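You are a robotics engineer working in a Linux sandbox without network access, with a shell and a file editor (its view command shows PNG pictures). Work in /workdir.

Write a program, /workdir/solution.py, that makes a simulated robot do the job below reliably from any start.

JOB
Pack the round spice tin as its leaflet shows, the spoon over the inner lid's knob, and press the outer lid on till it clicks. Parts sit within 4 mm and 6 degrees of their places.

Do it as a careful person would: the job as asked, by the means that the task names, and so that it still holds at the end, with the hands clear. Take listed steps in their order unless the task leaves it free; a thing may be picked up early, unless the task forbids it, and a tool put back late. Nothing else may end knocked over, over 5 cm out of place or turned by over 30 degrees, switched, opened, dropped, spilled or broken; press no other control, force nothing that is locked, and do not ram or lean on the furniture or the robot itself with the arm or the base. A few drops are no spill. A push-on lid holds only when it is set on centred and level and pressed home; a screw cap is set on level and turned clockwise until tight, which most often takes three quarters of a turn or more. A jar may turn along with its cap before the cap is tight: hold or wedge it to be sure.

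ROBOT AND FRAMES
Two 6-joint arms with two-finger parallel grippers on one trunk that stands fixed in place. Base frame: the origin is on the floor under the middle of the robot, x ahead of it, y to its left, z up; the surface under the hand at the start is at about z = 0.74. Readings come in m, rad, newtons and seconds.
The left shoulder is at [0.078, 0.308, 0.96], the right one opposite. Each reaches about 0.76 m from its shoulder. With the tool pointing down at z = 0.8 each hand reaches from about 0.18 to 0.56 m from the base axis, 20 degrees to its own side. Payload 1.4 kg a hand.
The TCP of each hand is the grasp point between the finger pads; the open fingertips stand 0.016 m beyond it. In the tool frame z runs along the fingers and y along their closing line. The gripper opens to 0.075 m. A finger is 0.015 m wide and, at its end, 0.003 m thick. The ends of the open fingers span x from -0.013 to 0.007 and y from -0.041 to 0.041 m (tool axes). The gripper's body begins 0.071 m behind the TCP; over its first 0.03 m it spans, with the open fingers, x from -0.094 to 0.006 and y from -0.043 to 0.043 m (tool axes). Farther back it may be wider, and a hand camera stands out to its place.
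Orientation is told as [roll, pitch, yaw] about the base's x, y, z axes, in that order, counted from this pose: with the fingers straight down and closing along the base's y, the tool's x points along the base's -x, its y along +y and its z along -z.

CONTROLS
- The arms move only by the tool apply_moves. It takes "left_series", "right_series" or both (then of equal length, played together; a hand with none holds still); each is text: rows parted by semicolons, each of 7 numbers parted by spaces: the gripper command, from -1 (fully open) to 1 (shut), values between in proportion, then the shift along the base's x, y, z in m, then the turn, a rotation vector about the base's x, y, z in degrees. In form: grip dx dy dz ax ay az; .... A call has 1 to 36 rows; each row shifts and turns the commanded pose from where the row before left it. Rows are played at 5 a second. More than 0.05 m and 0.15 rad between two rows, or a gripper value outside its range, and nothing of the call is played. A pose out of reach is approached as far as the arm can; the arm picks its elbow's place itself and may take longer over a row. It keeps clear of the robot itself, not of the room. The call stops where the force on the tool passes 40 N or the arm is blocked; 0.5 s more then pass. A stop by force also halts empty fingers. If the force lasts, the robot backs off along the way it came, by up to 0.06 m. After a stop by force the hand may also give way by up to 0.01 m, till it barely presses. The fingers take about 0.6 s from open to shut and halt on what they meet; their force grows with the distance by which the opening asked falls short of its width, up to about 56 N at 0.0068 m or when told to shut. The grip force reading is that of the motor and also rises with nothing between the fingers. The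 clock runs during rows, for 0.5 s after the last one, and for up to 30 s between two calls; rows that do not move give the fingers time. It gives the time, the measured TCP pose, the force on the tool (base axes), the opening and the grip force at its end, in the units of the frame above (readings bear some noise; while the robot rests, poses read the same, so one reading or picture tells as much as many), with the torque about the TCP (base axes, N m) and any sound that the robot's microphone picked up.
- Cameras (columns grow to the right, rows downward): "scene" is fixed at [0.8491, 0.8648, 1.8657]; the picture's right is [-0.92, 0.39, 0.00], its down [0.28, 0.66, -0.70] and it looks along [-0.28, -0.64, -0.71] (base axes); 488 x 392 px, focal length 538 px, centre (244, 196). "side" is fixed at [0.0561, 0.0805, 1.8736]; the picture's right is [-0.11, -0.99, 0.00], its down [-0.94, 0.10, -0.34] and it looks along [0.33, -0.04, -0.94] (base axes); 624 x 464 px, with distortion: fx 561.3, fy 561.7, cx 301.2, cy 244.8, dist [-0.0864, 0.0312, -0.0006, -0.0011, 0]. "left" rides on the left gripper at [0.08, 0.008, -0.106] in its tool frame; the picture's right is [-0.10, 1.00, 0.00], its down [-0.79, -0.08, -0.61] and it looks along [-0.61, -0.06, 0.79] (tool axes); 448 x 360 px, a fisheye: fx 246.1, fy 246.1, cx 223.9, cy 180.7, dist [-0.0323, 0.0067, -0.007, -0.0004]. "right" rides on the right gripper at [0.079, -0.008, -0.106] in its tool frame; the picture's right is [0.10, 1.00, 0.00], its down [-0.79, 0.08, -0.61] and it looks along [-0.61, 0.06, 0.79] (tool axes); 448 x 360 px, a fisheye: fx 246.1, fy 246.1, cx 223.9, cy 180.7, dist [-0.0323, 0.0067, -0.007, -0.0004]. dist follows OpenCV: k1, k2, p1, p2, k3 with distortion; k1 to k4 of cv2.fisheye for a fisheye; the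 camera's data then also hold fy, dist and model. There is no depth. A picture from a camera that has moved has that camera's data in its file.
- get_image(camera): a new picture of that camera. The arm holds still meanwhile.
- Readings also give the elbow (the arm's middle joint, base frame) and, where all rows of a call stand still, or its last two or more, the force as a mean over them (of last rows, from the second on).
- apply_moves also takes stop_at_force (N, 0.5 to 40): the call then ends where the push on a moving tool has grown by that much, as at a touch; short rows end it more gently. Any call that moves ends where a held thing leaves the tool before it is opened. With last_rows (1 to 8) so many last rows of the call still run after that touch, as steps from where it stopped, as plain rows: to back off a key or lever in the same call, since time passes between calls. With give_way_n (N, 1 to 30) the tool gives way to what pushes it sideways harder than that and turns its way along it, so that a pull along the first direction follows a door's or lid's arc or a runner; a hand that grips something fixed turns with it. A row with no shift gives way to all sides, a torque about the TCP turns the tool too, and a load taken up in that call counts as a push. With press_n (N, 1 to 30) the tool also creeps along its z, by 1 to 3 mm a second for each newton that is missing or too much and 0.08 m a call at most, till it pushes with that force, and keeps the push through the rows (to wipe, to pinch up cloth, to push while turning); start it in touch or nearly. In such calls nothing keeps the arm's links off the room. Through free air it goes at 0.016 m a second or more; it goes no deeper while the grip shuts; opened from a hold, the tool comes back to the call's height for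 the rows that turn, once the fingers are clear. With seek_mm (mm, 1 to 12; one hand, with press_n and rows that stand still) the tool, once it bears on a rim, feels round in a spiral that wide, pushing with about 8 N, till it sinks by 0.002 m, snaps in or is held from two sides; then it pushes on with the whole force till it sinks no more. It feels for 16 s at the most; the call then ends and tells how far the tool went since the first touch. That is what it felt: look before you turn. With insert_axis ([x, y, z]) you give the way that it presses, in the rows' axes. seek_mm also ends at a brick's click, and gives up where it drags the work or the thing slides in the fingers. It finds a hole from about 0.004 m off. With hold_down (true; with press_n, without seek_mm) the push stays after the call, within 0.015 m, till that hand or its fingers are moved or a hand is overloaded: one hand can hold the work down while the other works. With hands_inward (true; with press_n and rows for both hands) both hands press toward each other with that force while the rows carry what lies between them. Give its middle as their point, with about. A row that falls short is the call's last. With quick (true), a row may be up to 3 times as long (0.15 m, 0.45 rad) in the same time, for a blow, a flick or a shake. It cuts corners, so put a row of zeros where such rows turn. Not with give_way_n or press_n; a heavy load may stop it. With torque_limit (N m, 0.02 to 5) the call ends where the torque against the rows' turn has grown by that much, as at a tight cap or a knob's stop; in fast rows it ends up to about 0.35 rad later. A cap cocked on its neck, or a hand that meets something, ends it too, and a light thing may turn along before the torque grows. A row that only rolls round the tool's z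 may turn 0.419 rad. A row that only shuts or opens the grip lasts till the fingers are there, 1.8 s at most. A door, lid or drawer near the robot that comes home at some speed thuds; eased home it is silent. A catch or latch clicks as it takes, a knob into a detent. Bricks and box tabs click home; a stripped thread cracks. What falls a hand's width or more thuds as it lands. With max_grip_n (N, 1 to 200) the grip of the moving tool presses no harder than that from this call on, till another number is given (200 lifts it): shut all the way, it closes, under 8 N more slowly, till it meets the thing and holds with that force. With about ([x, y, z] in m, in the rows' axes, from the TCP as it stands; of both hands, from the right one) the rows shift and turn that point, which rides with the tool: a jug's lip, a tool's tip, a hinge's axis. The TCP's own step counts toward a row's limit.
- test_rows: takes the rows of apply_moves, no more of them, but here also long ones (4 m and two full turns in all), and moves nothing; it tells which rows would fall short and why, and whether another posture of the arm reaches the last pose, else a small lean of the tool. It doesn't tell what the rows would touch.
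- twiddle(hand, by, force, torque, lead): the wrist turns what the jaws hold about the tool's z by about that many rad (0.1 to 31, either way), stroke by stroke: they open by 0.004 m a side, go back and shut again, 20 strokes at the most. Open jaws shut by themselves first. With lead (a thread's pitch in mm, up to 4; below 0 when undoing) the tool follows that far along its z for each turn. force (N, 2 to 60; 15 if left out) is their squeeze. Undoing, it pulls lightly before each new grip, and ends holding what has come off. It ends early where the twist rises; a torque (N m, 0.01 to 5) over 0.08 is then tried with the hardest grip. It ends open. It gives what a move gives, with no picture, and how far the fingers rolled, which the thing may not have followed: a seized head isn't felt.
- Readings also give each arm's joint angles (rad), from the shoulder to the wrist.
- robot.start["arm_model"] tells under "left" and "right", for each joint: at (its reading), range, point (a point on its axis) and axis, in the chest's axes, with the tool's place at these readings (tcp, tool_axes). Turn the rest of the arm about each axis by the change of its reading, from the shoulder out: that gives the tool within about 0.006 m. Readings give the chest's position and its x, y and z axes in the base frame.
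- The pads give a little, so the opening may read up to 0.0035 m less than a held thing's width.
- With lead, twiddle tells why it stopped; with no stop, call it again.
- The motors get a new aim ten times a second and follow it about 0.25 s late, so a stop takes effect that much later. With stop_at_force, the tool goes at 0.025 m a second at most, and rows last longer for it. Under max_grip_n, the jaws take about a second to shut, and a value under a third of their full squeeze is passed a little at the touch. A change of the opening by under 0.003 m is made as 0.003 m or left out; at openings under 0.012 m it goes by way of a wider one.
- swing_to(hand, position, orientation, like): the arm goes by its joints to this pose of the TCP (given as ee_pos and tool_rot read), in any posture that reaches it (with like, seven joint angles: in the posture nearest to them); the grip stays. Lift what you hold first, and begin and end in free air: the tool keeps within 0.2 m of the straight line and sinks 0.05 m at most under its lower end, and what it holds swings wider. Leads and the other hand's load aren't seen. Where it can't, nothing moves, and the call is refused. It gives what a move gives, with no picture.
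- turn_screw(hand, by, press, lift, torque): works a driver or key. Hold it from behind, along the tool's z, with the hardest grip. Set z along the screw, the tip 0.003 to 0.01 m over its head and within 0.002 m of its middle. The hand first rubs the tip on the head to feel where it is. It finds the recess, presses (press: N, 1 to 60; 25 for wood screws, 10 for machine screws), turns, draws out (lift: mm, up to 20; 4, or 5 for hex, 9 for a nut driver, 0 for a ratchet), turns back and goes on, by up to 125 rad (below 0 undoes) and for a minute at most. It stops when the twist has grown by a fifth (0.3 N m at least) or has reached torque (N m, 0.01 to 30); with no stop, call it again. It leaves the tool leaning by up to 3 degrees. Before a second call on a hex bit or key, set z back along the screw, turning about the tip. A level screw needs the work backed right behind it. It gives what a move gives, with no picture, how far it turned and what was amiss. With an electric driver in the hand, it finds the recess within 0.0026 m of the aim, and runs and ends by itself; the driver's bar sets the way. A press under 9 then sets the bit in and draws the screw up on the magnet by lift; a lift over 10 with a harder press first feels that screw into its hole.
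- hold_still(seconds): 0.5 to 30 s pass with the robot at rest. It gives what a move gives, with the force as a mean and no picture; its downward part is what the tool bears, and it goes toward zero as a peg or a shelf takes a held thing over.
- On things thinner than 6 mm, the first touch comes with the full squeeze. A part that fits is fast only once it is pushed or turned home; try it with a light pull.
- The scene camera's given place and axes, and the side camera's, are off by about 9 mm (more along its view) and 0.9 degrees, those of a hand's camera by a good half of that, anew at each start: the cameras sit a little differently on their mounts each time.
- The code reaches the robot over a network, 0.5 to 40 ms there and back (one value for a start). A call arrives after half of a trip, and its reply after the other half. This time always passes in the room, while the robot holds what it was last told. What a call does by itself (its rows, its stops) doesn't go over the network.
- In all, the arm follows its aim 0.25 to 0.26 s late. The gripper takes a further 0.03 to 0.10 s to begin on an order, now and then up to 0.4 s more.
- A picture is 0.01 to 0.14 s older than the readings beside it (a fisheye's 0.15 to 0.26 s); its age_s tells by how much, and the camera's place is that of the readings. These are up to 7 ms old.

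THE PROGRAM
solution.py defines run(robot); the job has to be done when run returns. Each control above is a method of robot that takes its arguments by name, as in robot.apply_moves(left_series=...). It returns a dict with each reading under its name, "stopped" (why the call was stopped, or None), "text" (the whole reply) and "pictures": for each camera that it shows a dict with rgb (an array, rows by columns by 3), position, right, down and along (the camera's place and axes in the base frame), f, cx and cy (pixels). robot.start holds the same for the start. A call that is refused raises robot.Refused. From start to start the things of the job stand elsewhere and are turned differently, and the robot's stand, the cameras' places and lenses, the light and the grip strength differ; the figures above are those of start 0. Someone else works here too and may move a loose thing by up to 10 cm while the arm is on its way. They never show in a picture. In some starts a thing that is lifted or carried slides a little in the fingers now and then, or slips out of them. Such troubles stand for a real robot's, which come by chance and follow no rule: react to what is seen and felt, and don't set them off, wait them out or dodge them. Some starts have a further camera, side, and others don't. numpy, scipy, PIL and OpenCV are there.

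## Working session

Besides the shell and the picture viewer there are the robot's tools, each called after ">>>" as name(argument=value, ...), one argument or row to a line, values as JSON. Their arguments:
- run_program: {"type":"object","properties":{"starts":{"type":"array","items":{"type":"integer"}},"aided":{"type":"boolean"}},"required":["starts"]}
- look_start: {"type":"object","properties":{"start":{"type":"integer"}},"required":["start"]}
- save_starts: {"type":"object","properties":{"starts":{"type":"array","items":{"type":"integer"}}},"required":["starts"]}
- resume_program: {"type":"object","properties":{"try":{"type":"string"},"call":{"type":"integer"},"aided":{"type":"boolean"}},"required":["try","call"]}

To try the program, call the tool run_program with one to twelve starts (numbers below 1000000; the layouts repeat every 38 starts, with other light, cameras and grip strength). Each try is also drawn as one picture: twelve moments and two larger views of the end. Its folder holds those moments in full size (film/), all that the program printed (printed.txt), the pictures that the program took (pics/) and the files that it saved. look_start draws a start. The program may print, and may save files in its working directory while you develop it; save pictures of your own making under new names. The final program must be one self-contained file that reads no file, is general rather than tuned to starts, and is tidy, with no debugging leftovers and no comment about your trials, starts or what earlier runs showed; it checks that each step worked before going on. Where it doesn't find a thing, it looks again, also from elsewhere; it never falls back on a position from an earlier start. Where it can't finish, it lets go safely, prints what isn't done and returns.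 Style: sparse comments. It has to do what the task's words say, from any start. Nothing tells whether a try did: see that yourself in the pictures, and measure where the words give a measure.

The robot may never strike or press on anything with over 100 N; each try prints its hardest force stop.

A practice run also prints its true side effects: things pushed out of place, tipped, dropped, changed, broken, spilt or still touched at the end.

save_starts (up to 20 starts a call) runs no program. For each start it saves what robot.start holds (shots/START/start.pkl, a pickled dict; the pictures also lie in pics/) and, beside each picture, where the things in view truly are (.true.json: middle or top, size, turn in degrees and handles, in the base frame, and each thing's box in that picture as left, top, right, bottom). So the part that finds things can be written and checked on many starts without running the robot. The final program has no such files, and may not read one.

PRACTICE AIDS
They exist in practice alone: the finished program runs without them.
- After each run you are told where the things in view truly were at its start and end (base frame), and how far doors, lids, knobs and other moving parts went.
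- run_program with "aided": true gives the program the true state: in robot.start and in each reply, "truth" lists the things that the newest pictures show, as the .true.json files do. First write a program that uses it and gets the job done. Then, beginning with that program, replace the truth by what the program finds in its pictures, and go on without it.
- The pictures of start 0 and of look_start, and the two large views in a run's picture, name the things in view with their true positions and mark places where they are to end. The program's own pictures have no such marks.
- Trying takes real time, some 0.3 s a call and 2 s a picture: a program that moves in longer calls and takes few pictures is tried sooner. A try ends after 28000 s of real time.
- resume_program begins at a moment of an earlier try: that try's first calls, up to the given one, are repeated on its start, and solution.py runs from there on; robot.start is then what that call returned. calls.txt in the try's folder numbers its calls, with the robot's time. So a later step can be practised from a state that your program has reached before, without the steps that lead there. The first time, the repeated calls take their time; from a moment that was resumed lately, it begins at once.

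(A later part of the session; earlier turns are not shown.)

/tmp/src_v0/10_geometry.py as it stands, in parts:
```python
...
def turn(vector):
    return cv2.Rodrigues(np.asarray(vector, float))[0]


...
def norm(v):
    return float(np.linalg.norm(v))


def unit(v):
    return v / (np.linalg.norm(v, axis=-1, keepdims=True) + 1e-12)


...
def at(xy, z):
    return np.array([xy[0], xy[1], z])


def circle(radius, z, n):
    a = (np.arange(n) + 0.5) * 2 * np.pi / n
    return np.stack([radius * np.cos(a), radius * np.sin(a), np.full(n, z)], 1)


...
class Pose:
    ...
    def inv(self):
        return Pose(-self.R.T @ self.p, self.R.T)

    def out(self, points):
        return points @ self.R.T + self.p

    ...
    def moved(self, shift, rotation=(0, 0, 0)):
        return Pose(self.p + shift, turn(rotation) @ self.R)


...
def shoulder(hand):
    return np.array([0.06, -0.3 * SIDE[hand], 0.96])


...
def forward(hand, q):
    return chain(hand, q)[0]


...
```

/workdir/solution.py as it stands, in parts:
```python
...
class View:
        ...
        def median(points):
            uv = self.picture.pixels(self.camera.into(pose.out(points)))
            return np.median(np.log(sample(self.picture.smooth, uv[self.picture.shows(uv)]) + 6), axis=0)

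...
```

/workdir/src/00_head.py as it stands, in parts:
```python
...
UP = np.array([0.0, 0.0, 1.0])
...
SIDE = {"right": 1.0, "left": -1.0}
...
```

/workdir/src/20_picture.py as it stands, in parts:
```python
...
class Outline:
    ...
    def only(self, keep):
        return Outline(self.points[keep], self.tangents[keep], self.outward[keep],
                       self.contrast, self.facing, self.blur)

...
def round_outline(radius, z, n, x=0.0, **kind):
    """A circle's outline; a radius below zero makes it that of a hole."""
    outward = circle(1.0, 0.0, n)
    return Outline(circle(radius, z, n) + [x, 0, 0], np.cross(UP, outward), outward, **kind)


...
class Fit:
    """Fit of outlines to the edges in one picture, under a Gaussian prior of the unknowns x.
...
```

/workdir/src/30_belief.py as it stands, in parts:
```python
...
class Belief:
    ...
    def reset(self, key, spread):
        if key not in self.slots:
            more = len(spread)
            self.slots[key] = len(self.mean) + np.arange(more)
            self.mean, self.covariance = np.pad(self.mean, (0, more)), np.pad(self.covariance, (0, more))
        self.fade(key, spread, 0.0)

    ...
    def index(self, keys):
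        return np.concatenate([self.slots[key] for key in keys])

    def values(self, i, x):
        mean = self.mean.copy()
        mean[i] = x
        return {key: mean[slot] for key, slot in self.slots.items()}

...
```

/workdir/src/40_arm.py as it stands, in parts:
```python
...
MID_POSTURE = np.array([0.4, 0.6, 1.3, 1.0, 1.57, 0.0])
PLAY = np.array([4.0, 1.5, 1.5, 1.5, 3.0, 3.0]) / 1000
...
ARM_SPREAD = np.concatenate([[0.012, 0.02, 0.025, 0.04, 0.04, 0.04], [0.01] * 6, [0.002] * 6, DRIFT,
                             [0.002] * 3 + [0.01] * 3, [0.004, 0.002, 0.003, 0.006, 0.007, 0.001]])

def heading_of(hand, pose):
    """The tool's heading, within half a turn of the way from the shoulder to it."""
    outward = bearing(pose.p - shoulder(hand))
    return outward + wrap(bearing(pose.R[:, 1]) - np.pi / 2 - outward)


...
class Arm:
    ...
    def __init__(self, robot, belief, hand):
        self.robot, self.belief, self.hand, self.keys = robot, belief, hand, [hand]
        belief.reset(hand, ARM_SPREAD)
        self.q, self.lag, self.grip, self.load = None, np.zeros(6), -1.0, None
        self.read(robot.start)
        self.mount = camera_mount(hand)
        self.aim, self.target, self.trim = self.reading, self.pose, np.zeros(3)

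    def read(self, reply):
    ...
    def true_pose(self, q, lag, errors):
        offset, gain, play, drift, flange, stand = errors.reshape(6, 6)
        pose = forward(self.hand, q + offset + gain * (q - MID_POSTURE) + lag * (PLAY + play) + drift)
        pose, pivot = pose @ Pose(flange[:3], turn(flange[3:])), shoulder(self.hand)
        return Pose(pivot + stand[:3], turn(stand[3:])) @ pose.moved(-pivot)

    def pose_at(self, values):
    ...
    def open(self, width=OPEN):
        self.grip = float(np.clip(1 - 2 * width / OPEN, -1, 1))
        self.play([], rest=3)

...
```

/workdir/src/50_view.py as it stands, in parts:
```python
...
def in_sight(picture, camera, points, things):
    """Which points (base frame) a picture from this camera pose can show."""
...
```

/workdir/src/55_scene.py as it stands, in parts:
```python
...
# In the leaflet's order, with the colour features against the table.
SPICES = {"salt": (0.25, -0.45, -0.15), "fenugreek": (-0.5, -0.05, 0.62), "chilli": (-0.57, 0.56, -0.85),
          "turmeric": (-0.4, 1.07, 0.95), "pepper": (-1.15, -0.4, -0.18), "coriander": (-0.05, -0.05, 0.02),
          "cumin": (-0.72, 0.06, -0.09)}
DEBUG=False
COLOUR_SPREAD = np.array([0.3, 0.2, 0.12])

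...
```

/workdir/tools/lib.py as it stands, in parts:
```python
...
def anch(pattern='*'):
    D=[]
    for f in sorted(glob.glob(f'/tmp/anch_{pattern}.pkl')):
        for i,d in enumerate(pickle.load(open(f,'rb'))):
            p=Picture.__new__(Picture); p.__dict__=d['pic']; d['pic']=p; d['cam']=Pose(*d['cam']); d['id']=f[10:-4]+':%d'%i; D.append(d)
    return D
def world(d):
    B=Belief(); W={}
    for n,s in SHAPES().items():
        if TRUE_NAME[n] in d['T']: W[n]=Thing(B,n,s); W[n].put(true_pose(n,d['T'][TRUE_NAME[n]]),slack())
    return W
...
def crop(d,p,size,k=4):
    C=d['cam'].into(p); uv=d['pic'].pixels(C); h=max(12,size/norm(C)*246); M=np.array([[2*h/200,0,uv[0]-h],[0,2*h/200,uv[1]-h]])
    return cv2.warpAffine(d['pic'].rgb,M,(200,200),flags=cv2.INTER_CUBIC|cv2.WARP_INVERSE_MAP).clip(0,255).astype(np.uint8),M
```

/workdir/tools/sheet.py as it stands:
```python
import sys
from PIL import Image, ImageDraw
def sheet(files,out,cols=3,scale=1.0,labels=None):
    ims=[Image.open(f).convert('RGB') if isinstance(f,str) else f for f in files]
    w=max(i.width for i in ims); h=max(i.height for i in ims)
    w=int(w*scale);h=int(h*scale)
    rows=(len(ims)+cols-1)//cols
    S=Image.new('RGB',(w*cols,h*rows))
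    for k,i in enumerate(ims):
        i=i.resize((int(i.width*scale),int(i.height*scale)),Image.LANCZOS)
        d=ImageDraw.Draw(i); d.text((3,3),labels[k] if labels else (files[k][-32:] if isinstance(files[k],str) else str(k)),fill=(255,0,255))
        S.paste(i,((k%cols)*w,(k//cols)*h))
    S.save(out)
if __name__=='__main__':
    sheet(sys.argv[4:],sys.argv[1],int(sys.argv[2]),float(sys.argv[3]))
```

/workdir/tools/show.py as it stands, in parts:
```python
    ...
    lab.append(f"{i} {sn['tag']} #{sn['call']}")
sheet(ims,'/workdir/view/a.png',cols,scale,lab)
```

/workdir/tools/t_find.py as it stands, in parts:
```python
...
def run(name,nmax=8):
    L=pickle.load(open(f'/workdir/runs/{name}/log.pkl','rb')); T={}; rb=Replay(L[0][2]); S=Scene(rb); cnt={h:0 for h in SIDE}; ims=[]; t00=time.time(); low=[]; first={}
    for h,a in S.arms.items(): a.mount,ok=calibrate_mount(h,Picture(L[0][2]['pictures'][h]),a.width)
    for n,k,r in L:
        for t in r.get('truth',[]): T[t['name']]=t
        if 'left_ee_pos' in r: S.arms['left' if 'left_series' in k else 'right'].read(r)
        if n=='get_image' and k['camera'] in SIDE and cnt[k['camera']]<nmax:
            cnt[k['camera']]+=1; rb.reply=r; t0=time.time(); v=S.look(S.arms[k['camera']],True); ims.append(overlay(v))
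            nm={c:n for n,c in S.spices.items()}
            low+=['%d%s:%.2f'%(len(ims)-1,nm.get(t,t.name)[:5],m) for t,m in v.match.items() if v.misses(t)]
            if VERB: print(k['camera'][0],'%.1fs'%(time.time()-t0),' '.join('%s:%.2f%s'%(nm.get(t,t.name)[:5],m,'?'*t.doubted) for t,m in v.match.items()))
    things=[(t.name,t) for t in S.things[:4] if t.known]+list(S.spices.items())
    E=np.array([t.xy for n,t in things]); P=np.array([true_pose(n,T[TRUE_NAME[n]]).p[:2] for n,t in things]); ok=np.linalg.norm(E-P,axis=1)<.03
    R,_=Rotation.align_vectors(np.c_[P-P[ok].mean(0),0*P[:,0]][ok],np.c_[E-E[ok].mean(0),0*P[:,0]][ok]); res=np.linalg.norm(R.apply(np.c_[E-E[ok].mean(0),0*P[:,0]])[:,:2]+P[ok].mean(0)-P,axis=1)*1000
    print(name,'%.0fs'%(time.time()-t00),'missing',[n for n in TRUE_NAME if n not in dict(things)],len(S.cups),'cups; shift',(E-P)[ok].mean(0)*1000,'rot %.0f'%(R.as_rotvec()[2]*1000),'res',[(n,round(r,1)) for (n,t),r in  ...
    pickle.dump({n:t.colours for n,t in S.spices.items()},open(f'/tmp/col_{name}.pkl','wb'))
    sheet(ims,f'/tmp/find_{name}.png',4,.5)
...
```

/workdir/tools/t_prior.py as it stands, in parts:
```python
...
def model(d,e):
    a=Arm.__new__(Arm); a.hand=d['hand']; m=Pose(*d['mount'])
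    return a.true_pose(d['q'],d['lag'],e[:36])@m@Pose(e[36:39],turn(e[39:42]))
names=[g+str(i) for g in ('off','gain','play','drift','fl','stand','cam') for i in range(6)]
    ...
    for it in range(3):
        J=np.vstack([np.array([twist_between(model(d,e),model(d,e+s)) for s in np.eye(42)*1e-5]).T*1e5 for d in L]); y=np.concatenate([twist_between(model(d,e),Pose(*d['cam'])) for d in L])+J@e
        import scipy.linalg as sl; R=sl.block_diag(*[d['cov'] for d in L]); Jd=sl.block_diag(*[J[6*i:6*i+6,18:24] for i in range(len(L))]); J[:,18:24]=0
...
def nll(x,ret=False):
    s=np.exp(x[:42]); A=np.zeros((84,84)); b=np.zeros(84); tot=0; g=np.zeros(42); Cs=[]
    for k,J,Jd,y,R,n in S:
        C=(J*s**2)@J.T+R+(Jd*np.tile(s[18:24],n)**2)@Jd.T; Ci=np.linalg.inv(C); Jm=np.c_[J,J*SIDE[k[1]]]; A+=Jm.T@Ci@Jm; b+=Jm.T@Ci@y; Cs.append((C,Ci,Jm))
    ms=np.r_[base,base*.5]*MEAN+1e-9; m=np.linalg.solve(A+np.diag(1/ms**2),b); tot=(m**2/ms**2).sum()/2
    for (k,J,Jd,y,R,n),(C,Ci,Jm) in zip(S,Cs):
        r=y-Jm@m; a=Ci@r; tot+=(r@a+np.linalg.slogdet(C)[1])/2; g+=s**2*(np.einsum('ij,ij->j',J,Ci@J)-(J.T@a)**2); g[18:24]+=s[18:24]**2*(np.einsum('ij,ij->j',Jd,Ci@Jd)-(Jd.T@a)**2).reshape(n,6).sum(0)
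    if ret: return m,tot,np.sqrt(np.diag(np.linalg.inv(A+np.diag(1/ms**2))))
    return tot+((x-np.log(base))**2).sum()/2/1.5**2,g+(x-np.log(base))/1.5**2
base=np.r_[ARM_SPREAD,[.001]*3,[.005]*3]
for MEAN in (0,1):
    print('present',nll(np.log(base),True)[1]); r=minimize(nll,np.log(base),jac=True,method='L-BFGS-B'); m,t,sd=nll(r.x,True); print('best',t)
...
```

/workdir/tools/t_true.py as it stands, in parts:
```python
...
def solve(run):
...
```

```bash
cd /workdir && sed -i 's/np.eye(42)\*1e-5\]).T\*1e5/np.eye(42)*2e-4]).T\/2e-4/' tools/t_prior.py && python3 tools/t_prior.py
```

```text
present -10931.288106716316
best -11170.373064733129
[[ 9.1  6.6  2.5 30.7 26.7 27.7  nan  0.   0.  -0.  -0.   0.   0.   nan  0.   0.   0.  -0.   0.  -0. ]
 [ 1.3  4.1  4.4 10.9 10.1  1.7  nan -0.   0.  -0.  -0.  -0.  -0.   nan  0.  -0.  -0.   0.  -0.  -0. ]
 [ 1.6  0.6  0.7  0.3  1.1  2.4  nan -0.   0.  -0.  -0.  -0.  -0.   nan  0.  -0.   0.   0.   0.   0. ]
 [ 2.1  1.6  0.7  2.6  1.7  3.   nan  0.   0.   0.   0.   0.   0.   nan  0.   0.   0.   0.   0.   0. ]
 [ 0.3  0.2  0.3  3.1  2.1  4.2  nan -0.   0.  -0.  -0.   0.  -0.   nan -0.   0.   0.  -0.  -0.  -0. ]
 [ 7.6  2.   1.6  6.5 10.2  1.   nan -0.  -0.  -0.   0.  -0.   0.   nan -0.   0.  -0.  -0.   0.   0. ]
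 [ 0.2  0.3  0.2  6.1  1.   3.3  nan  0.   0.   0.  -0.   0.   0.   nan  0.  -0.   0.  -0.   0.   0. ]]
present -10991.310166196808
best -11343.348481399347
[[  7.5   2.3   3.9  28.7  24.9  27.3   nan   3.6   6.4  -4.2   4.5   6.7   5.    nan   3.7  -0.7   2.1  -7.2   7.3  -1.8]
 [  1.3   2.    0.9   1.1   2.8   0.6   nan  -1.3   3.7  -2.9 -11.3 -11.   -1.7   nan   0.8  -2.9  -1.7  -1.4  -1.8  -0.1]
 [  1.5   0.4   0.5   0.3   0.6   2.3   nan  -1.    0.3  -0.1  -0.2  -0.9  -0.9   nan   0.4   0.1   0.3   0.1   0.3   0.7]
 [  2.    1.6   0.6   2.3   1.6   2.9   nan   0.    0.    0.    0.    0.    0.    nan   0.    0.    0.    0.    0.    0. ]
 [  0.2   0.2   0.2   2.1   2.    3.6   nan  -0.5   0.   -0.8  -1.9  -0.9  -0.3   nan  -0.1   0.    0.2  -0.9  -1.4  -0. ]
 [  7.4   2.2   0.4   2.3   2.3   1.    nan  -1.4  -0.3  -3.1   4.3 -12.8   0.1   nan  -1.    0.1   0.1  -1.6   1.    0. ]
 [  0.2   0.2   0.2   2.5   0.8   4.    nan   0.    0.3  -0.   -1.5  -0.3  -0.4   nan   0.    0.    0.1  -0.4   0.1  -0. ]]
```

```bash
cd /workdir && cat >> tools/t_prior.py <<'E'
s=np.exp(r.x); Es=[]
for k,J,Jd,y,R,n in S:
    C=(J*s**2)@J.T+R+(Jd*np.tile(s[18:24],n)**2)@Jd.T; e=s**2*(J.T@np.linalg.solve(C,y-np.c_[J,J*SIDE[k[1]]]@m)); Es.append(e); print(k,n,e[[0,1,2,3,4,5,30,31,32]]*1000)
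np.set_printoptions(precision=2); print(np.corrcoef(np.array(Es)[:,[0,1,2,3,4,5,30,31,32]].T))
E
python3 tools/t_prior.py | tail -37
```

```text
('006_start0', 'right') 29 [ -4.   -1.3   2.   27.6 -10.5  64.9   6.9  -3.2   0. ]
('006_start0', 'left') 36 [ 6.5 -2.3 -1.3 -4.4 22.8 33.7 -0.6  0.2  0.1]
('006_start12', 'right') 37 [10.6  2.2  6.3 41.5 51.1 -0.4 11.1  4.1 -0.3]
('006_start12', 'left') 37 [ -3.3   1.9   0.6  28.9 -18.5  -3.6   7.2   1.6  -0. ]
('006_start21', 'right') 31 [-13.3  -1.8  -1.3 -16.5 -39.4 -29.8  -4.1  -0.7   0.1]
('006_start21', 'left') 38 [ -6.6   1.9   6.   15.1 -22.3  -1.    5.3   1.3  -0.3]
('006_start7', 'right') 32 [ -2.    0.3   1.   -6.4  10.1 -43.6  -0.7   3.4  -0. ]
('006_start7', 'left') 12 [ -1.6  -1.8  -3.3 -61.1   0.9  42.9 -16.8   1.7   0.1]
('010_start1', 'right') 4 [ -0.5  -0.4  -2.  -30.2  -4.6  26.4  -9.   -0.6   0.1]
('010_start1', 'left') 4 [ 1.6 -1.1 -2.1  3.9  8.4  8.5  0.1 -1.4  0.1]
('010_start12', 'right') 4 [14.2  2.   2.8 45.8 44.2 10.5 11.9  1.3 -0.1]
('010_start12', 'left') 5 [ -5.3   0.6  -0.1  30.8 -18.9  -2.6   6.8   0.4   0. ]
('010_start14', 'right') 4 [ -1.3   0.8  -0.2  15.4  -8.5 -49.2   2.3  -0.2   0. ]
('010_start14', 'left') 5 [ 17.7   0.4  -0.1  14.1  57.6 -41.1   4.3  -4.5   0. ]
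('010_start17', 'right') 4 [ -0.2   0.1  -1.9 -44.9  -4.5 -13.4 -11.9  -0.1   0. ]
('010_start17', 'left') 5 [-0.3 -0.2  0.5  0.9  1.4 24.5  0.4  1.3 -0. ]
('010_start23', 'right') 4 [ -9.6   0.4  -1.7  -7.3 -44.2 -19.6  -2.7  -1.7   0.1]
('010_start23', 'left') 5 [-3.7  0.5  0.4  5.3 -7.8 22.4  1.   0.3 -0. ]
('010_start26', 'right') 5 [ -6.4  -0.9  -0.5 -19.7 -22.1   4.4  -5.4  -2.5  -0. ]
('010_start26', 'left') 5 [ -4.5   1.    2.3  -4.9 -19.6 -36.1  -0.2   0.4  -0.1]
('010_start3', 'right') 4 [ 0.1  2.1  2.7 54.4  4.1  6.7 12.9  0.7 -0.1]
('010_start3', 'left') 4 [-2.1  0.3  1.4 17.9 -9.1 -5.3  4.9  1.6 -0.1]
('010_start30', 'right') 4 [  1.2  -1.   -3.5 -36.9 -14.   19.4 -10.1  -2.3   0.1]
('010_start30', 'left') 5 [  4.1  -1.7  -3.5 -47.7  13.5 -18.5 -11.   -1.5   0.1]
('010_start5', 'right') 4 [11.6 -1.5 -0.   0.7 34.6 21.9 -1.4  1.9  0. ]
('010_start5', 'left') 4 [  0.9   0.7  -0.1  14.7  11.8 -28.1   3.6  -2.5   0. ]
('010_start9', 'right') 4 [  3.2  -0.8  -3.6 -29.8  10.7   1.3  -8.7  -0.2   0.1]
('010_start9', 'left') 5 [ -5.6  -0.1  -0.7  -5.2 -24.5   7.   -0.8   0.8   0.1]
[[ 1.    0.07  0.09  0.19  0.96  0.05  0.2   0.02 -0.11]
 [ 0.07  1.    0.72  0.69  0.09 -0.34  0.7   0.36 -0.78]
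 [ 0.09  0.72  1.    0.76  0.19 -0.05  0.8   0.45 -0.95]
 [ 0.19  0.69  0.76  1.    0.24 -0.05  0.99  0.21 -0.62]
 [ 0.96  0.09  0.19  0.24  1.    0.04  0.25  0.13 -0.19]
 [ 0.05 -0.34 -0.05 -0.05  0.04  1.   -0.08  0.04  0.09]
 [ 0.2   0.7   0.8   0.99  0.25 -0.08  1.    0.21 -0.66]
 [ 0.02  0.36  0.45  0.21  0.13  0.04  0.21  1.   -0.52]
 [-0.11 -0.78 -0.95 -0.62 -0.19  0.09 -0.66 -0.52  1.  ]]
```

```bash
cd /workdir && python3 - <<'E'
p='src/40_arm.py'; s=open(p).read()
s=s.replace('''        pose = forward(self.hand, q + offset + gain * (q - MID_POSTURE) + lag * (PLAY + play) + drift)
        pose, pivot = pose @ Pose(flange[:3], turn(flange[3:])), shoulder(self.hand)
        return Pose(pivot + stand[:3], turn(stand[3:])) @ pose.moved(-pivot)
''','''        q = q + offset + gain * (q - MID_POSTURE) + lag * play + drift
        # The wrist's errors are largely made up for at the shoulder.
        q[0] += 0.29 * offset[4]
        shift, pivot = stand[:3] + [0.26 * offset[3], 0, 0], shoulder(self.hand)
        pose = forward(self.hand, q) @ Pose(flange[:3], turn(flange[3:]))
        return Pose(pivot + shift, turn(stand[3:])) @ pose.moved(-pivot)
''')
open(p,'w').write(s)
p='tools/t_prior.py'; s=open(p).read()
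s=s.replace("a.true_pose(d['q'],d['lag'],e[:36])","a.true_pose(d['q'],d['lag'],e[:36]+np.r_[np.zeros(12),PLAY,np.zeros(18)])").replace("for MEAN in (0,1)","for MEAN in (1,)").replace("base=np.r_[ARM_SPREAD,[.001]*3,[.005]*3]","base=np.r_[ARM_SPREAD,[.001]*3,[.005]*3]; base[[0,1,2]]=.005; base[24:27]=.001; base[27:30]=.004").replace("ms=np.r_[base,base*.5]*MEAN+1e-9","ms=np.r_[base,base*.01]*MEAN+1e-9; ms[3:6]=.002; ms[36:42]=1e-6")
open(p,'w').write(s)
E
python3 tools/t_prior.py | head -9
```

```text
present -11113.95362170578
best -11417.249571906483
[[  0.9   2.3   2.4  30.6  26.9  27.8   nan   1.1   7.   -2.6   0.3   0.9   0.5   nan   0.    0.   -0.   -0.    0.   -0. ]
 [  1.3   2.7   1.1   1.2   3.5   0.6   nan  -1.6   3.4  -3.3 -11.3 -11.5  -1.8   nan   0.   -0.   -0.   -0.   -0.   -0. ]
 [  1.7   0.4   0.5   0.4   0.8   2.5   nan  -1.3   0.4  -0.2  -0.3  -1.1  -1.1   nan   0.   -0.    0.    0.    0.    0. ]
 [  2.    1.6   0.6   2.3   1.6   2.9   nan   0.    0.    0.    0.    0.    0.    nan   0.    0.    0.    0.    0.    0. ]
 [  0.1   0.1   0.2   1.6   2.2   2.    nan  -0.8  -0.   -0.9  -1.3  -1.6  -1.3   nan  -0.    0.    0.   -0.   -0.   -0. ]
 [  0.5   1.9   0.8   2.2   2.8   0.5   nan  -2.2   0.   -2.8   4.1 -13.6   0.4   nan   0.    0.   -0.   -0.    0.    0. ]
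 [  0.1   0.2   0.2   2.1   0.7   4.4   nan  -0.    0.    0.   -0.   -0.   -0.    nan   0.    0.    0.   -0.    0.    0. ]]
```

```bash
cd /workdir && python3 - <<'E'
p='src/40_arm.py'; s=open(p).read()
a=s.index('PLAY = '); b=s.index('def heading_of')
s=s[:a]+'''# How an arm differs from its readings, in mm and mrad. The rows are the joints' offsets, their change
# with posture, gear play, passing drift, and the errors of the flange and of the stand.
ARM_BIAS = np.array([[1.1, 7.0, -2.6, 0, 0, 0], [-1.6, 3.4, -3.3, -11.3, -11.5, -1.8], [2.7, 1.9, 1.3, 1.2, 1.9, 1.9],
                     [0, 0, 0, 0, 0, 0], [-0.8, 0, -0.9, -1.3, -1.6, -1.3], [-2.2, 0, -2.8, 4.1, -13.6, 0.4]]) / 1000
ARM_SPREAD = np.array([[2.5, 4, 4, 35, 35, 35], [2.5, 4, 3, 3, 4, 2], [1.7, 0.7, 0.7, 0.7, 1, 2.5],
                       [2, 1.6, 1, 2.3, 1.6, 2.9], [0.6, 0.6, 0.8, 3, 3, 5], [1.5, 2, 1.5, 3, 3.5, 1]]) / 1000
PLAY, DRIFT = ARM_BIAS[2], ARM_SPREAD[3]


'''+s[b:]
s=s.replace("belief.reset(hand, ARM_SPREAD)","belief.reset(hand, ARM_SPREAD.ravel())").replace("= errors.reshape(6, 6)","= errors.reshape(6, 6) + ARM_BIAS")
open(p,'w').write(s)
p='tools/t_prior.py'; s=open(p).read()
s=s.replace("+np.r_[np.zeros(12),PLAY,np.zeros(18)]","").replace("np.r_[ARM_SPREAD,","np.r_[ARM_SPREAD.ravel(),")
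open(p,'w').write(s)
p='tools/t_find.py'; s=open(p).read()
s=s.replace("round(r,1))","round(float(r),1))")
open(p,'w').write(s)
E
cat > tools/all_find.sh <<'E'
cd /workdir; python3 tools/t_find.py 010_start{1,3,5,9,12} 006_start{0,7} >/tmp/a.txt & python3 tools/t_find.py 010_start{14,17,23,26,30} 006_start{12,21} >/tmp/b.txt; wait; cat /tmp/a.txt /tmp/b.txt
E
bash tools/all_find.sh; python3 - <<'E'
import glob,pickle,numpy as np
np.set_printoptions(precision=2,suppress=True)
C={}
for f in glob.glob('/tmp/col_*.pkl'):
    for n,L in pickle.load(open(f,'rb')).items(): C.setdefault(n,[]).extend([c for c,w in L])
for n,c in C.items(): print(n,len(c),np.median(c,0),np.std(c,0),np.min(c,0),np.max(c,0))
E
```

```text
010_start1 11s missing [] 7 cups; shift [0.27 0.28] rot 0 res [] yaw -1.8 low ['4cup 4:0.17', '6coria:0.42', '9coria:0.33']
010_start3 9s missing [] 7 cups; shift [ 0.37 -0.67] rot -1 res [('spoon', 1.8)] yaw -0.8 low ['4coria:0.17', '5cup 5:0.06']
010_start5 10s missing [] 7 cups; shift [ 0.51 -0.53] rot 1 res [('turmeric', 1.7)] yaw -1.1 low ['5coria:0.24']
010_start9 9s missing [] 7 cups; shift [-0.2  -0.79] rot -1 res [('coriander', 1.6)] yaw 0.7 low []
010_start12 11s missing [] 7 cups; shift [ 1.27 -1.58] rot 2 res [('spoon', 57.3)] yaw 172.0 low ['4cup 3:0.25']
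006_start0 13s missing ['chilli'] 7 cups; shift [0.5  2.33] rot 6 res [('coriander', 1.6), ('pepper', 4.7)] yaw -0.4 low []
006_start7 15s missing [] 7 cups; shift [ 0.23 -2.32] rot 4 res [('spoon', 2.0), ('salt', 1.8)] yaw 1.1 low []
010_start14 9s missing [] 7 cups; shift [1.1 2.6] rot 0 res [] yaw -0.0 low ['4cup 2:0.33']
010_start17 9s missing [] 7 cups; shift [-0.03 -0.71] rot 4 res [] yaw 0.3 low ['5coria:0.08', '6cup 1:0.00', '6cup 6:0.15', '7cup 3:0.00']
010_start23 9s missing [] 7 cups; shift [1.02 0.05] rot 3 res [] yaw 0.2 low ['4cup 3:0.19']
010_start26 10s missing [] 7 cups; shift [-0.07  0.88] rot -0 res [] yaw 0.2 low []
010_start30 11s missing [] 7 cups; shift [-0.21  1.48] rot 1 res [] yaw -0.5 low ['7cup 4:0.08']
006_start12 14s missing [] 7 cups; shift [ 0.47 -0.95] rot -3 res [('inner lid', 1.6), ('spoon', 2.7), ('chilli', 1.9), ('pepper', 2.0)] yaw 0.3 low ['3cumin:0.15', '4cumin:0.04', '5cumin:0.04', '6cup 2:0.00']
006_start21 14s missing [] 7 cups; shift [-0.52 -0.32] rot 4 res [] yaw -0.1 low ['7cup 6:0.21']
fenugreek 107 [-0.58 -0.08  0.67] [0.11 0.04 0.04] [-0.86 -0.2   0.54] [-0.33  0.05  0.74]
salt 87 [ 0.23 -0.51 -0.14] [0.12 0.03 0.01] [-0.07 -0.56 -0.17] [ 0.37 -0.42 -0.11]
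turmeric 86 [-0.44  1.16  1.  ] [0.12 0.06 0.05] [-1.    1.    0.85] [-0.2   1.31  1.12]
pepper 67 [-1.09 -0.43 -0.16] [0.13 0.08 0.03] [-1.44 -0.54 -0.21] [-0.95  0.19  0.04]
chilli 67 [-0.76  0.69 -0.92] [0.16 0.08 0.03] [-1.33  0.42 -0.96] [-0.62  0.89 -0.8 ]
cumin 86 [-0.75  0.13 -0.05] [0.12 0.04 0.02] [-1.2  -0.01 -0.11] [-0.58  0.23  0.  ]
coriander 71 [-0.15 -0.08  0.05] [0.15 0.03 0.02] [-0.76 -0.12  0.01] [0.04 0.08 0.09]
```

```bash
cd /workdir && python3 - <<'E'
p='src/55_scene.py'; s=open(p).read()
a=s.index('SPICES = {'); b=s.index('DEBUG=')
s=s[:a]+'''SPICES = {"salt": (0.2, -0.51, -0.14), "fenugreek": (-0.6, -0.08, 0.67), "chilli": (-0.8, 0.69, -0.92),
          "turmeric": (-0.5, 1.16, 1.0), "pepper": (-1.15, -0.43, -0.16), "coriander": (-0.2, -0.08, 0.05),
          "cumin": (-0.8, 0.13, -0.05)}
'''+s[b:]
s=s.replace("[0.3, 0.2, 0.12]","[0.25, 0.12, 0.08]")
open(p,'w').write(s)
from PIL import Image
import sys; sys.path.insert(0,'tools')
from sheet import sheet
def g(n,i): return Image.open(f'/tmp/find_{n}.png').crop((i%4*448,i//4*360,i%4*448+448,i//4*360+360))
L=[('010_start1',3),('010_start1',6),('010_start3',3),('010_start17',3),('010_start17',4),('010_start17',5),('010_start12',1),('010_start12',4),('006_start12',2)]
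sheet([g(*l) for l in L],'view/a.png',3,1.3,[str(l) for l in L])
E
python3 tools/t_find.py 010_start12 -d -v | cut -c1-220
```

```text
      [('inn', np.float64(1.0), [0.34, -0.25]), ('inn', np.float64(1.0), [0.36, -0.26]), ('tin', np.float64(0.99), [0.56, -0.04]), ('tin', np.float64(0.99), [0.54, -0.05]), ('tin', np.float64(0.97), [0.53, -0.05]), ('inn
      [('tin', np.float64(0.99), [0.54, -0.07]), ('tin', np.float64(0.96), [0.53, -0.06]), ('out', np.float64(0.96), [0.59, -0.32]), ('out', np.float64(0.95), [0.59, -0.33]), ('tin', np.float64(0.6), [0.56, -0.31]), ('ti
      [('out', np.float64(0.95), [0.58, -0.32])]
      spoon [([0.29, -0.15], 0.48, np.float64(0.7)), ([0.24, -0.12], 0.45, 0.0), ([0.23, -0.16], 0.11, 0.0), ([0.24, -0.12], 0.45, 0.0)]
r 1.5s inner:1.00 tin:0.99 outer:0.90 turme:0.78 cumin:1.00 coria:0.90 spoon:0.80
      []
r 0.3s tin:1.00 inner:1.00 outer:0.93 spoon:0.70 turme:0.83 cumin:1.00 coria:0.33
      []
r 0.4s tin:1.00 outer:0.71
      []
      spoon [([0.71, -0.14], 0.25, np.float64(0.29)), ([0.7, -0.09], 0.21, np.float64(0.25)), ([0.7, -0.09], 0.21, np.float64(0.25))]
r 0.6s tin:1.00 outer:0.92 turme:0.67 cumin:0.98 cup 3:0.29 salt:0.94 coria:0.65
      []
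r 0.5s tin:0.82 inner:1.00 outer:0.99 spoon:0.63 turme:1.00 cumin:1.00 cup 3:0.25? coria:0.50 chill:1.00 peppe:1.00
      []
l 1.3s tin:0.79 inner:1.00 outer:0.96 spoon:0.54 turme:0.67 cumin:1.00 salt:0.88 coria:0.67 chill:0.98 peppe:0.98
      []
      spoon [([0.69, 0.13], 0.22, np.float64(0.15)), ([0.69, 0.19], 0.41, np.float64(0.19)), ([0.68, 0.08], 0.14, np.float64(0.44)), ([0.69, 0.19], 0.43, np.float64(0.32))]
l 0.6s tin:0.76 inner:1.00 outer:0.91 spoon:0.35 turme:0.59 cumin:0.96 salt:0.98 coria:0.78 chill:1.00 peppe:0.42 fenug:0.81
      []
      spoon [([0.67, 0.2], 0.24, np.float64(0.17)), ([0.69, 0.25], 0.48, np.float64(0.19)), ([0.69, 0.25], 0.25, np.float64(0.2))]
l 0.5s tin:0.95 outer:0.91 salt:1.00 fenug:0.94
      []
l 0.5s tin:0.94 inner:1.00 outer:0.83 spoon:0.61 turme:0.92 cumin:0.95 salt:1.00 fenug:0.85
      []
l 0.3s tin:0.81 inner:0.98 outer:0.93 spoon:0.64 turme:0.67 cumin:1.00 salt:1.00 coria:0.76 fenug:0.90
010_start12 7s missing [] 7 cups; shift [ 1.36 -1.66] rot 2 res [('spoon', 54.8)] yaw 175.1 low ['4cup 3:0.25']
```

View /workdir/view/a.png

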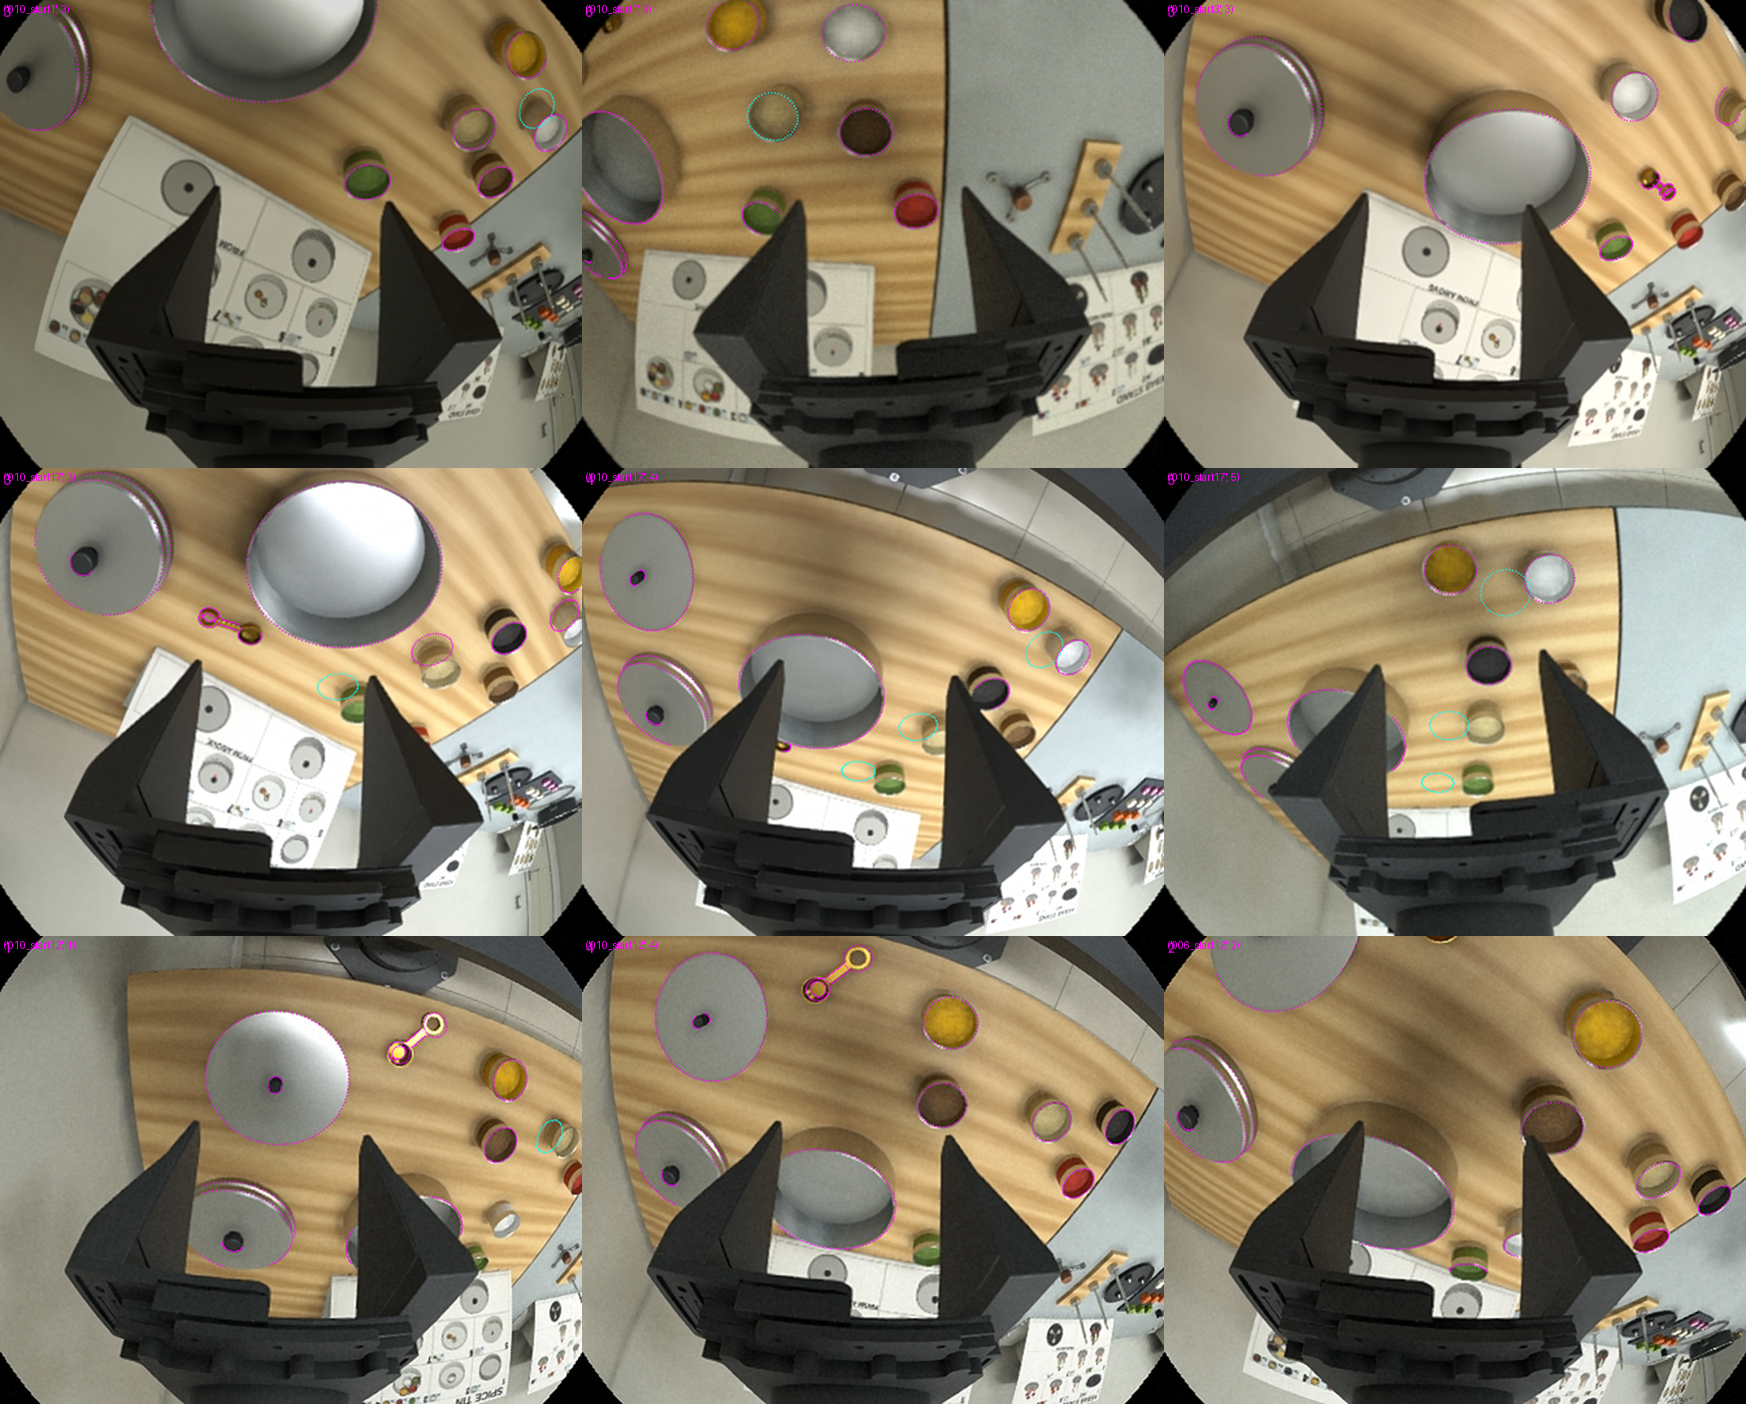

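```bash
cd /workdir && cat > tools/t_contrast.py <<'E'
from lib import *
D=anch('010*'); 
CON={'blue':(1,-.5,-1/6),'b.5':(.5,-1,-.2),'b.25':(.25,-1,-.2),'cool':(0,-1,-.2),'cool2':(0,-1.5,-.4),'warm':(0,1,0),'any':None,'dark':(-1,0,0),'wd':(-.5,1,0)}
for n in SPICES:
    print(n)
    for cn,c in CON.items():
        if (n=='salt')!=(cn in('warm','wd','dark')) and cn!='any': continue
        M=[];F=[];dR=[]
        for d in D:
            W=world(d); t=W[n]; cam=d['cam']; ray=cam.p-t.pose.p
            if norm(ray)>.45 or unit(ray)[2]<.5: continue
            o=round_outline(.0278 if n=='salt' else .0266,.042,48,contrast=c,blur=0 if n=='salt' else -.5); k=in_sight(d['pic'],cam,t.pose.out(o.points),[x for x in W.values() if x is not t])
            if k.sum()<30: continue
            foot=Pose(t.pose.p+at(ray[:2]*(.042-.003)/ray[2],0))
            for P,L in ((t.pose,M),(foot,F)):
                f=Fit(d['pic'],[o.only(k)],lambda x:[cam.inv()@P.moved(np.r_[x,0])],np.zeros(2),np.eye(2)*.002**2,None,3); L.append(f.match[0])
                if L is M: dR.append(norm(f.x)*1000)
            if norm(ray[:2])*.042/ray[2]<.015: F.pop()
        print('   %-6s n=%d true %.2f p10 %.2f min %.2f | foot %.2f max %.2f | err %.2f'%(cn,len(M),np.mean(M),np.percentile(M,10),min(M),np.mean(F),max(F),np.median(dR)))
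E
python3 tools/t_contrast.py
```

```text
salt
   warm   n=36 true 0.96 p10 0.90 min 0.80 | foot 0.04 max 0.06 | err 0.68
   any    n=36 true 0.94 p10 0.86 min 0.83 | foot 0.36 max 0.54 | err 0.95
   dark   n=36 true 0.50 p10 0.36 min 0.19 | foot 0.08 max 0.21 | err 1.27
   wd     n=36 true 0.79 p10 0.69 min 0.56 | foot 0.06 max 0.25 | err 0.94
fenugreek
   blue   n=41 true 0.90 p10 0.80 min 0.75 | foot 0.36 max 0.60 | err 0.47
   b.5    n=41 true 0.86 p10 0.73 min 0.57 | foot 0.31 max 0.50 | err 0.47
   b.25   n=41 true 0.83 p10 0.69 min 0.53 | foot 0.25 max 0.45 | err 0.43
   cool   n=41 true 0.75 p10 0.60 min 0.48 | foot 0.12 max 0.40 | err 0.51
   cool2  n=41 true 0.84 p10 0.72 min 0.53 | foot 0.22 max 0.50 | err 0.52
   any    n=41 true 0.97 p10 0.92 min 0.83 | foot 0.39 max 0.65 | err 0.46
chilli
   blue   n=31 true 0.97 p10 0.92 min 0.88 | foot 0.30 max 0.46 | err 0.41
   b.5    n=31 true 0.99 p10 0.96 min 0.91 | foot 0.26 max 0.44 | err 0.39
   b.25   n=31 true 0.99 p10 0.96 min 0.91 | foot 0.21 max 0.42 | err 0.38
   cool   n=31 true 0.98 p10 0.94 min 0.85 | foot 0.14 max 0.33 | err 0.44
   cool2  n=31 true 0.98 p10 0.96 min 0.83 | foot 0.25 max 0.44 | err 0.38
   any    n=31 true 1.00 p10 0.98 min 0.96 | foot 0.34 max 0.56 | err 0.40
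turmeric
   blue   n=39 true 0.85 p10 0.75 min 0.62 | foot 0.40 max 0.65 | err 0.87
   b.5    n=39 true 0.88 p10 0.78 min 0.71 | foot 0.35 max 0.58 | err 0.79
   b.25   n=39 true 0.89 p10 0.77 min 0.71 | foot 0.33 max 0.54 | err 0.86
   cool   n=39 true 0.91 p10 0.76 min 0.71 | foot 0.29 max 0.56 | err 0.93
   cool2  n=39 true 0.90 p10 0.76 min 0.71 | foot 0.32 max 0.58 | err 0.91
   any    n=39 true 0.91 p10 0.78 min 0.69 | foot 0.45 max 0.74 | err 0.68
pepper
   blue   n=24 true 1.00 p10 0.99 min 0.98 | foot 0.30 max 0.52 | err 0.37
   b.5    n=24 true 0.94 p10 0.86 min 0.75 | foot 0.27 max 0.48 | err 0.35
   b.25   n=24 true 0.75 p10 0.60 min 0.54 | foot 0.25 max 0.50 | err 0.46
   cool   n=24 true 0.20 p10 0.06 min 0.00 | foot 0.10 max 0.31 | err 0.78
   cool2  n=24 true 0.25 p10 0.08 min 0.00 | foot 0.20 max 0.38 | err 0.94
   any    n=24 true 1.00 p10 1.00 min 0.98 | foot 0.34 max 0.60 | err 0.36
coriander
   blue   n=35 true 0.61 p10 0.51 min 0.42 | foot 0.38 max 0.52 | err 0.62
   b.5    n=35 true 0.61 p10 0.48 min 0.42 | foot 0.35 max 0.50 | err 0.67
   b.25   n=35 true 0.56 p10 0.44 min 0.33 | foot 0.28 max 0.50 | err 0.83
   cool   n=35 true 0.42 p10 0.30 min 0.08 | foot 0.17 max 0.40 | err 1.11
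   cool2  n=35 true 0.50 p10 0.38 min 0.29 | foot 0.27 max 0.46 | err 1.10
   any    n=35 true 0.81 p10 0.73 min 0.60 | foot 0.47 max 0.58 | err 0.66
cumin
   blue   n=29 true 0.98 p10 0.92 min 0.83 | foot 0.33 max 0.56 | err 0.45
   b.5    n=29 true 0.97 p10 0.90 min 0.83 | foot 0.32 max 0.56 | err 0.49
   b.25   n=29 true 0.95 p10 0.89 min 0.73 | foot 0.29 max 0.52 | err 0.52
   cool   n=29 true 0.86 p10 0.68 min 0.65 | foot 0.18 max 0.44 | err 0.63
   cool2  n=29 true 0.90 p10 0.77 min 0.65 | foot 0.29 max 0.46 | err 0.56
   any    n=29 true 0.97 p10 0.94 min 0.90 | foot 0.43 max 0.69 | err 0.47
```

```bash
cd /workdir && python3 - <<'E'
import sys; sys.path.insert(0,'/workdir/tools')
from lib import *
D=anch(); ims=[]
for n,cnt in (('coriander',24),('salt',8),('turmeric',8)):
    L=[]
    for d in D:
        W=world(d); t=W[n]; c=t.pose.p+.03*UP
        if in_sight(d['pic'],d['cam'],t.pose.out(circle(.03,.042,8)),[]).all() and norm(c-d['cam'].p)<.36: L.append((norm(c-d['cam'].p),d,c))
    L.sort(key=lambda l:l[0]); L=[L[int(i)] for i in np.linspace(0,len(L)*.75,cnt)]
    ims+=[(Image.fromarray(crop(d,c,.045)[0]),'%s %.2f'%(d['id'][9:],r)) for r,d,c in L]
sheet([i for i,_ in ims],'view/a.png',8,1.1,[l for _,l in ims])
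E
```

```text
(no output)
```

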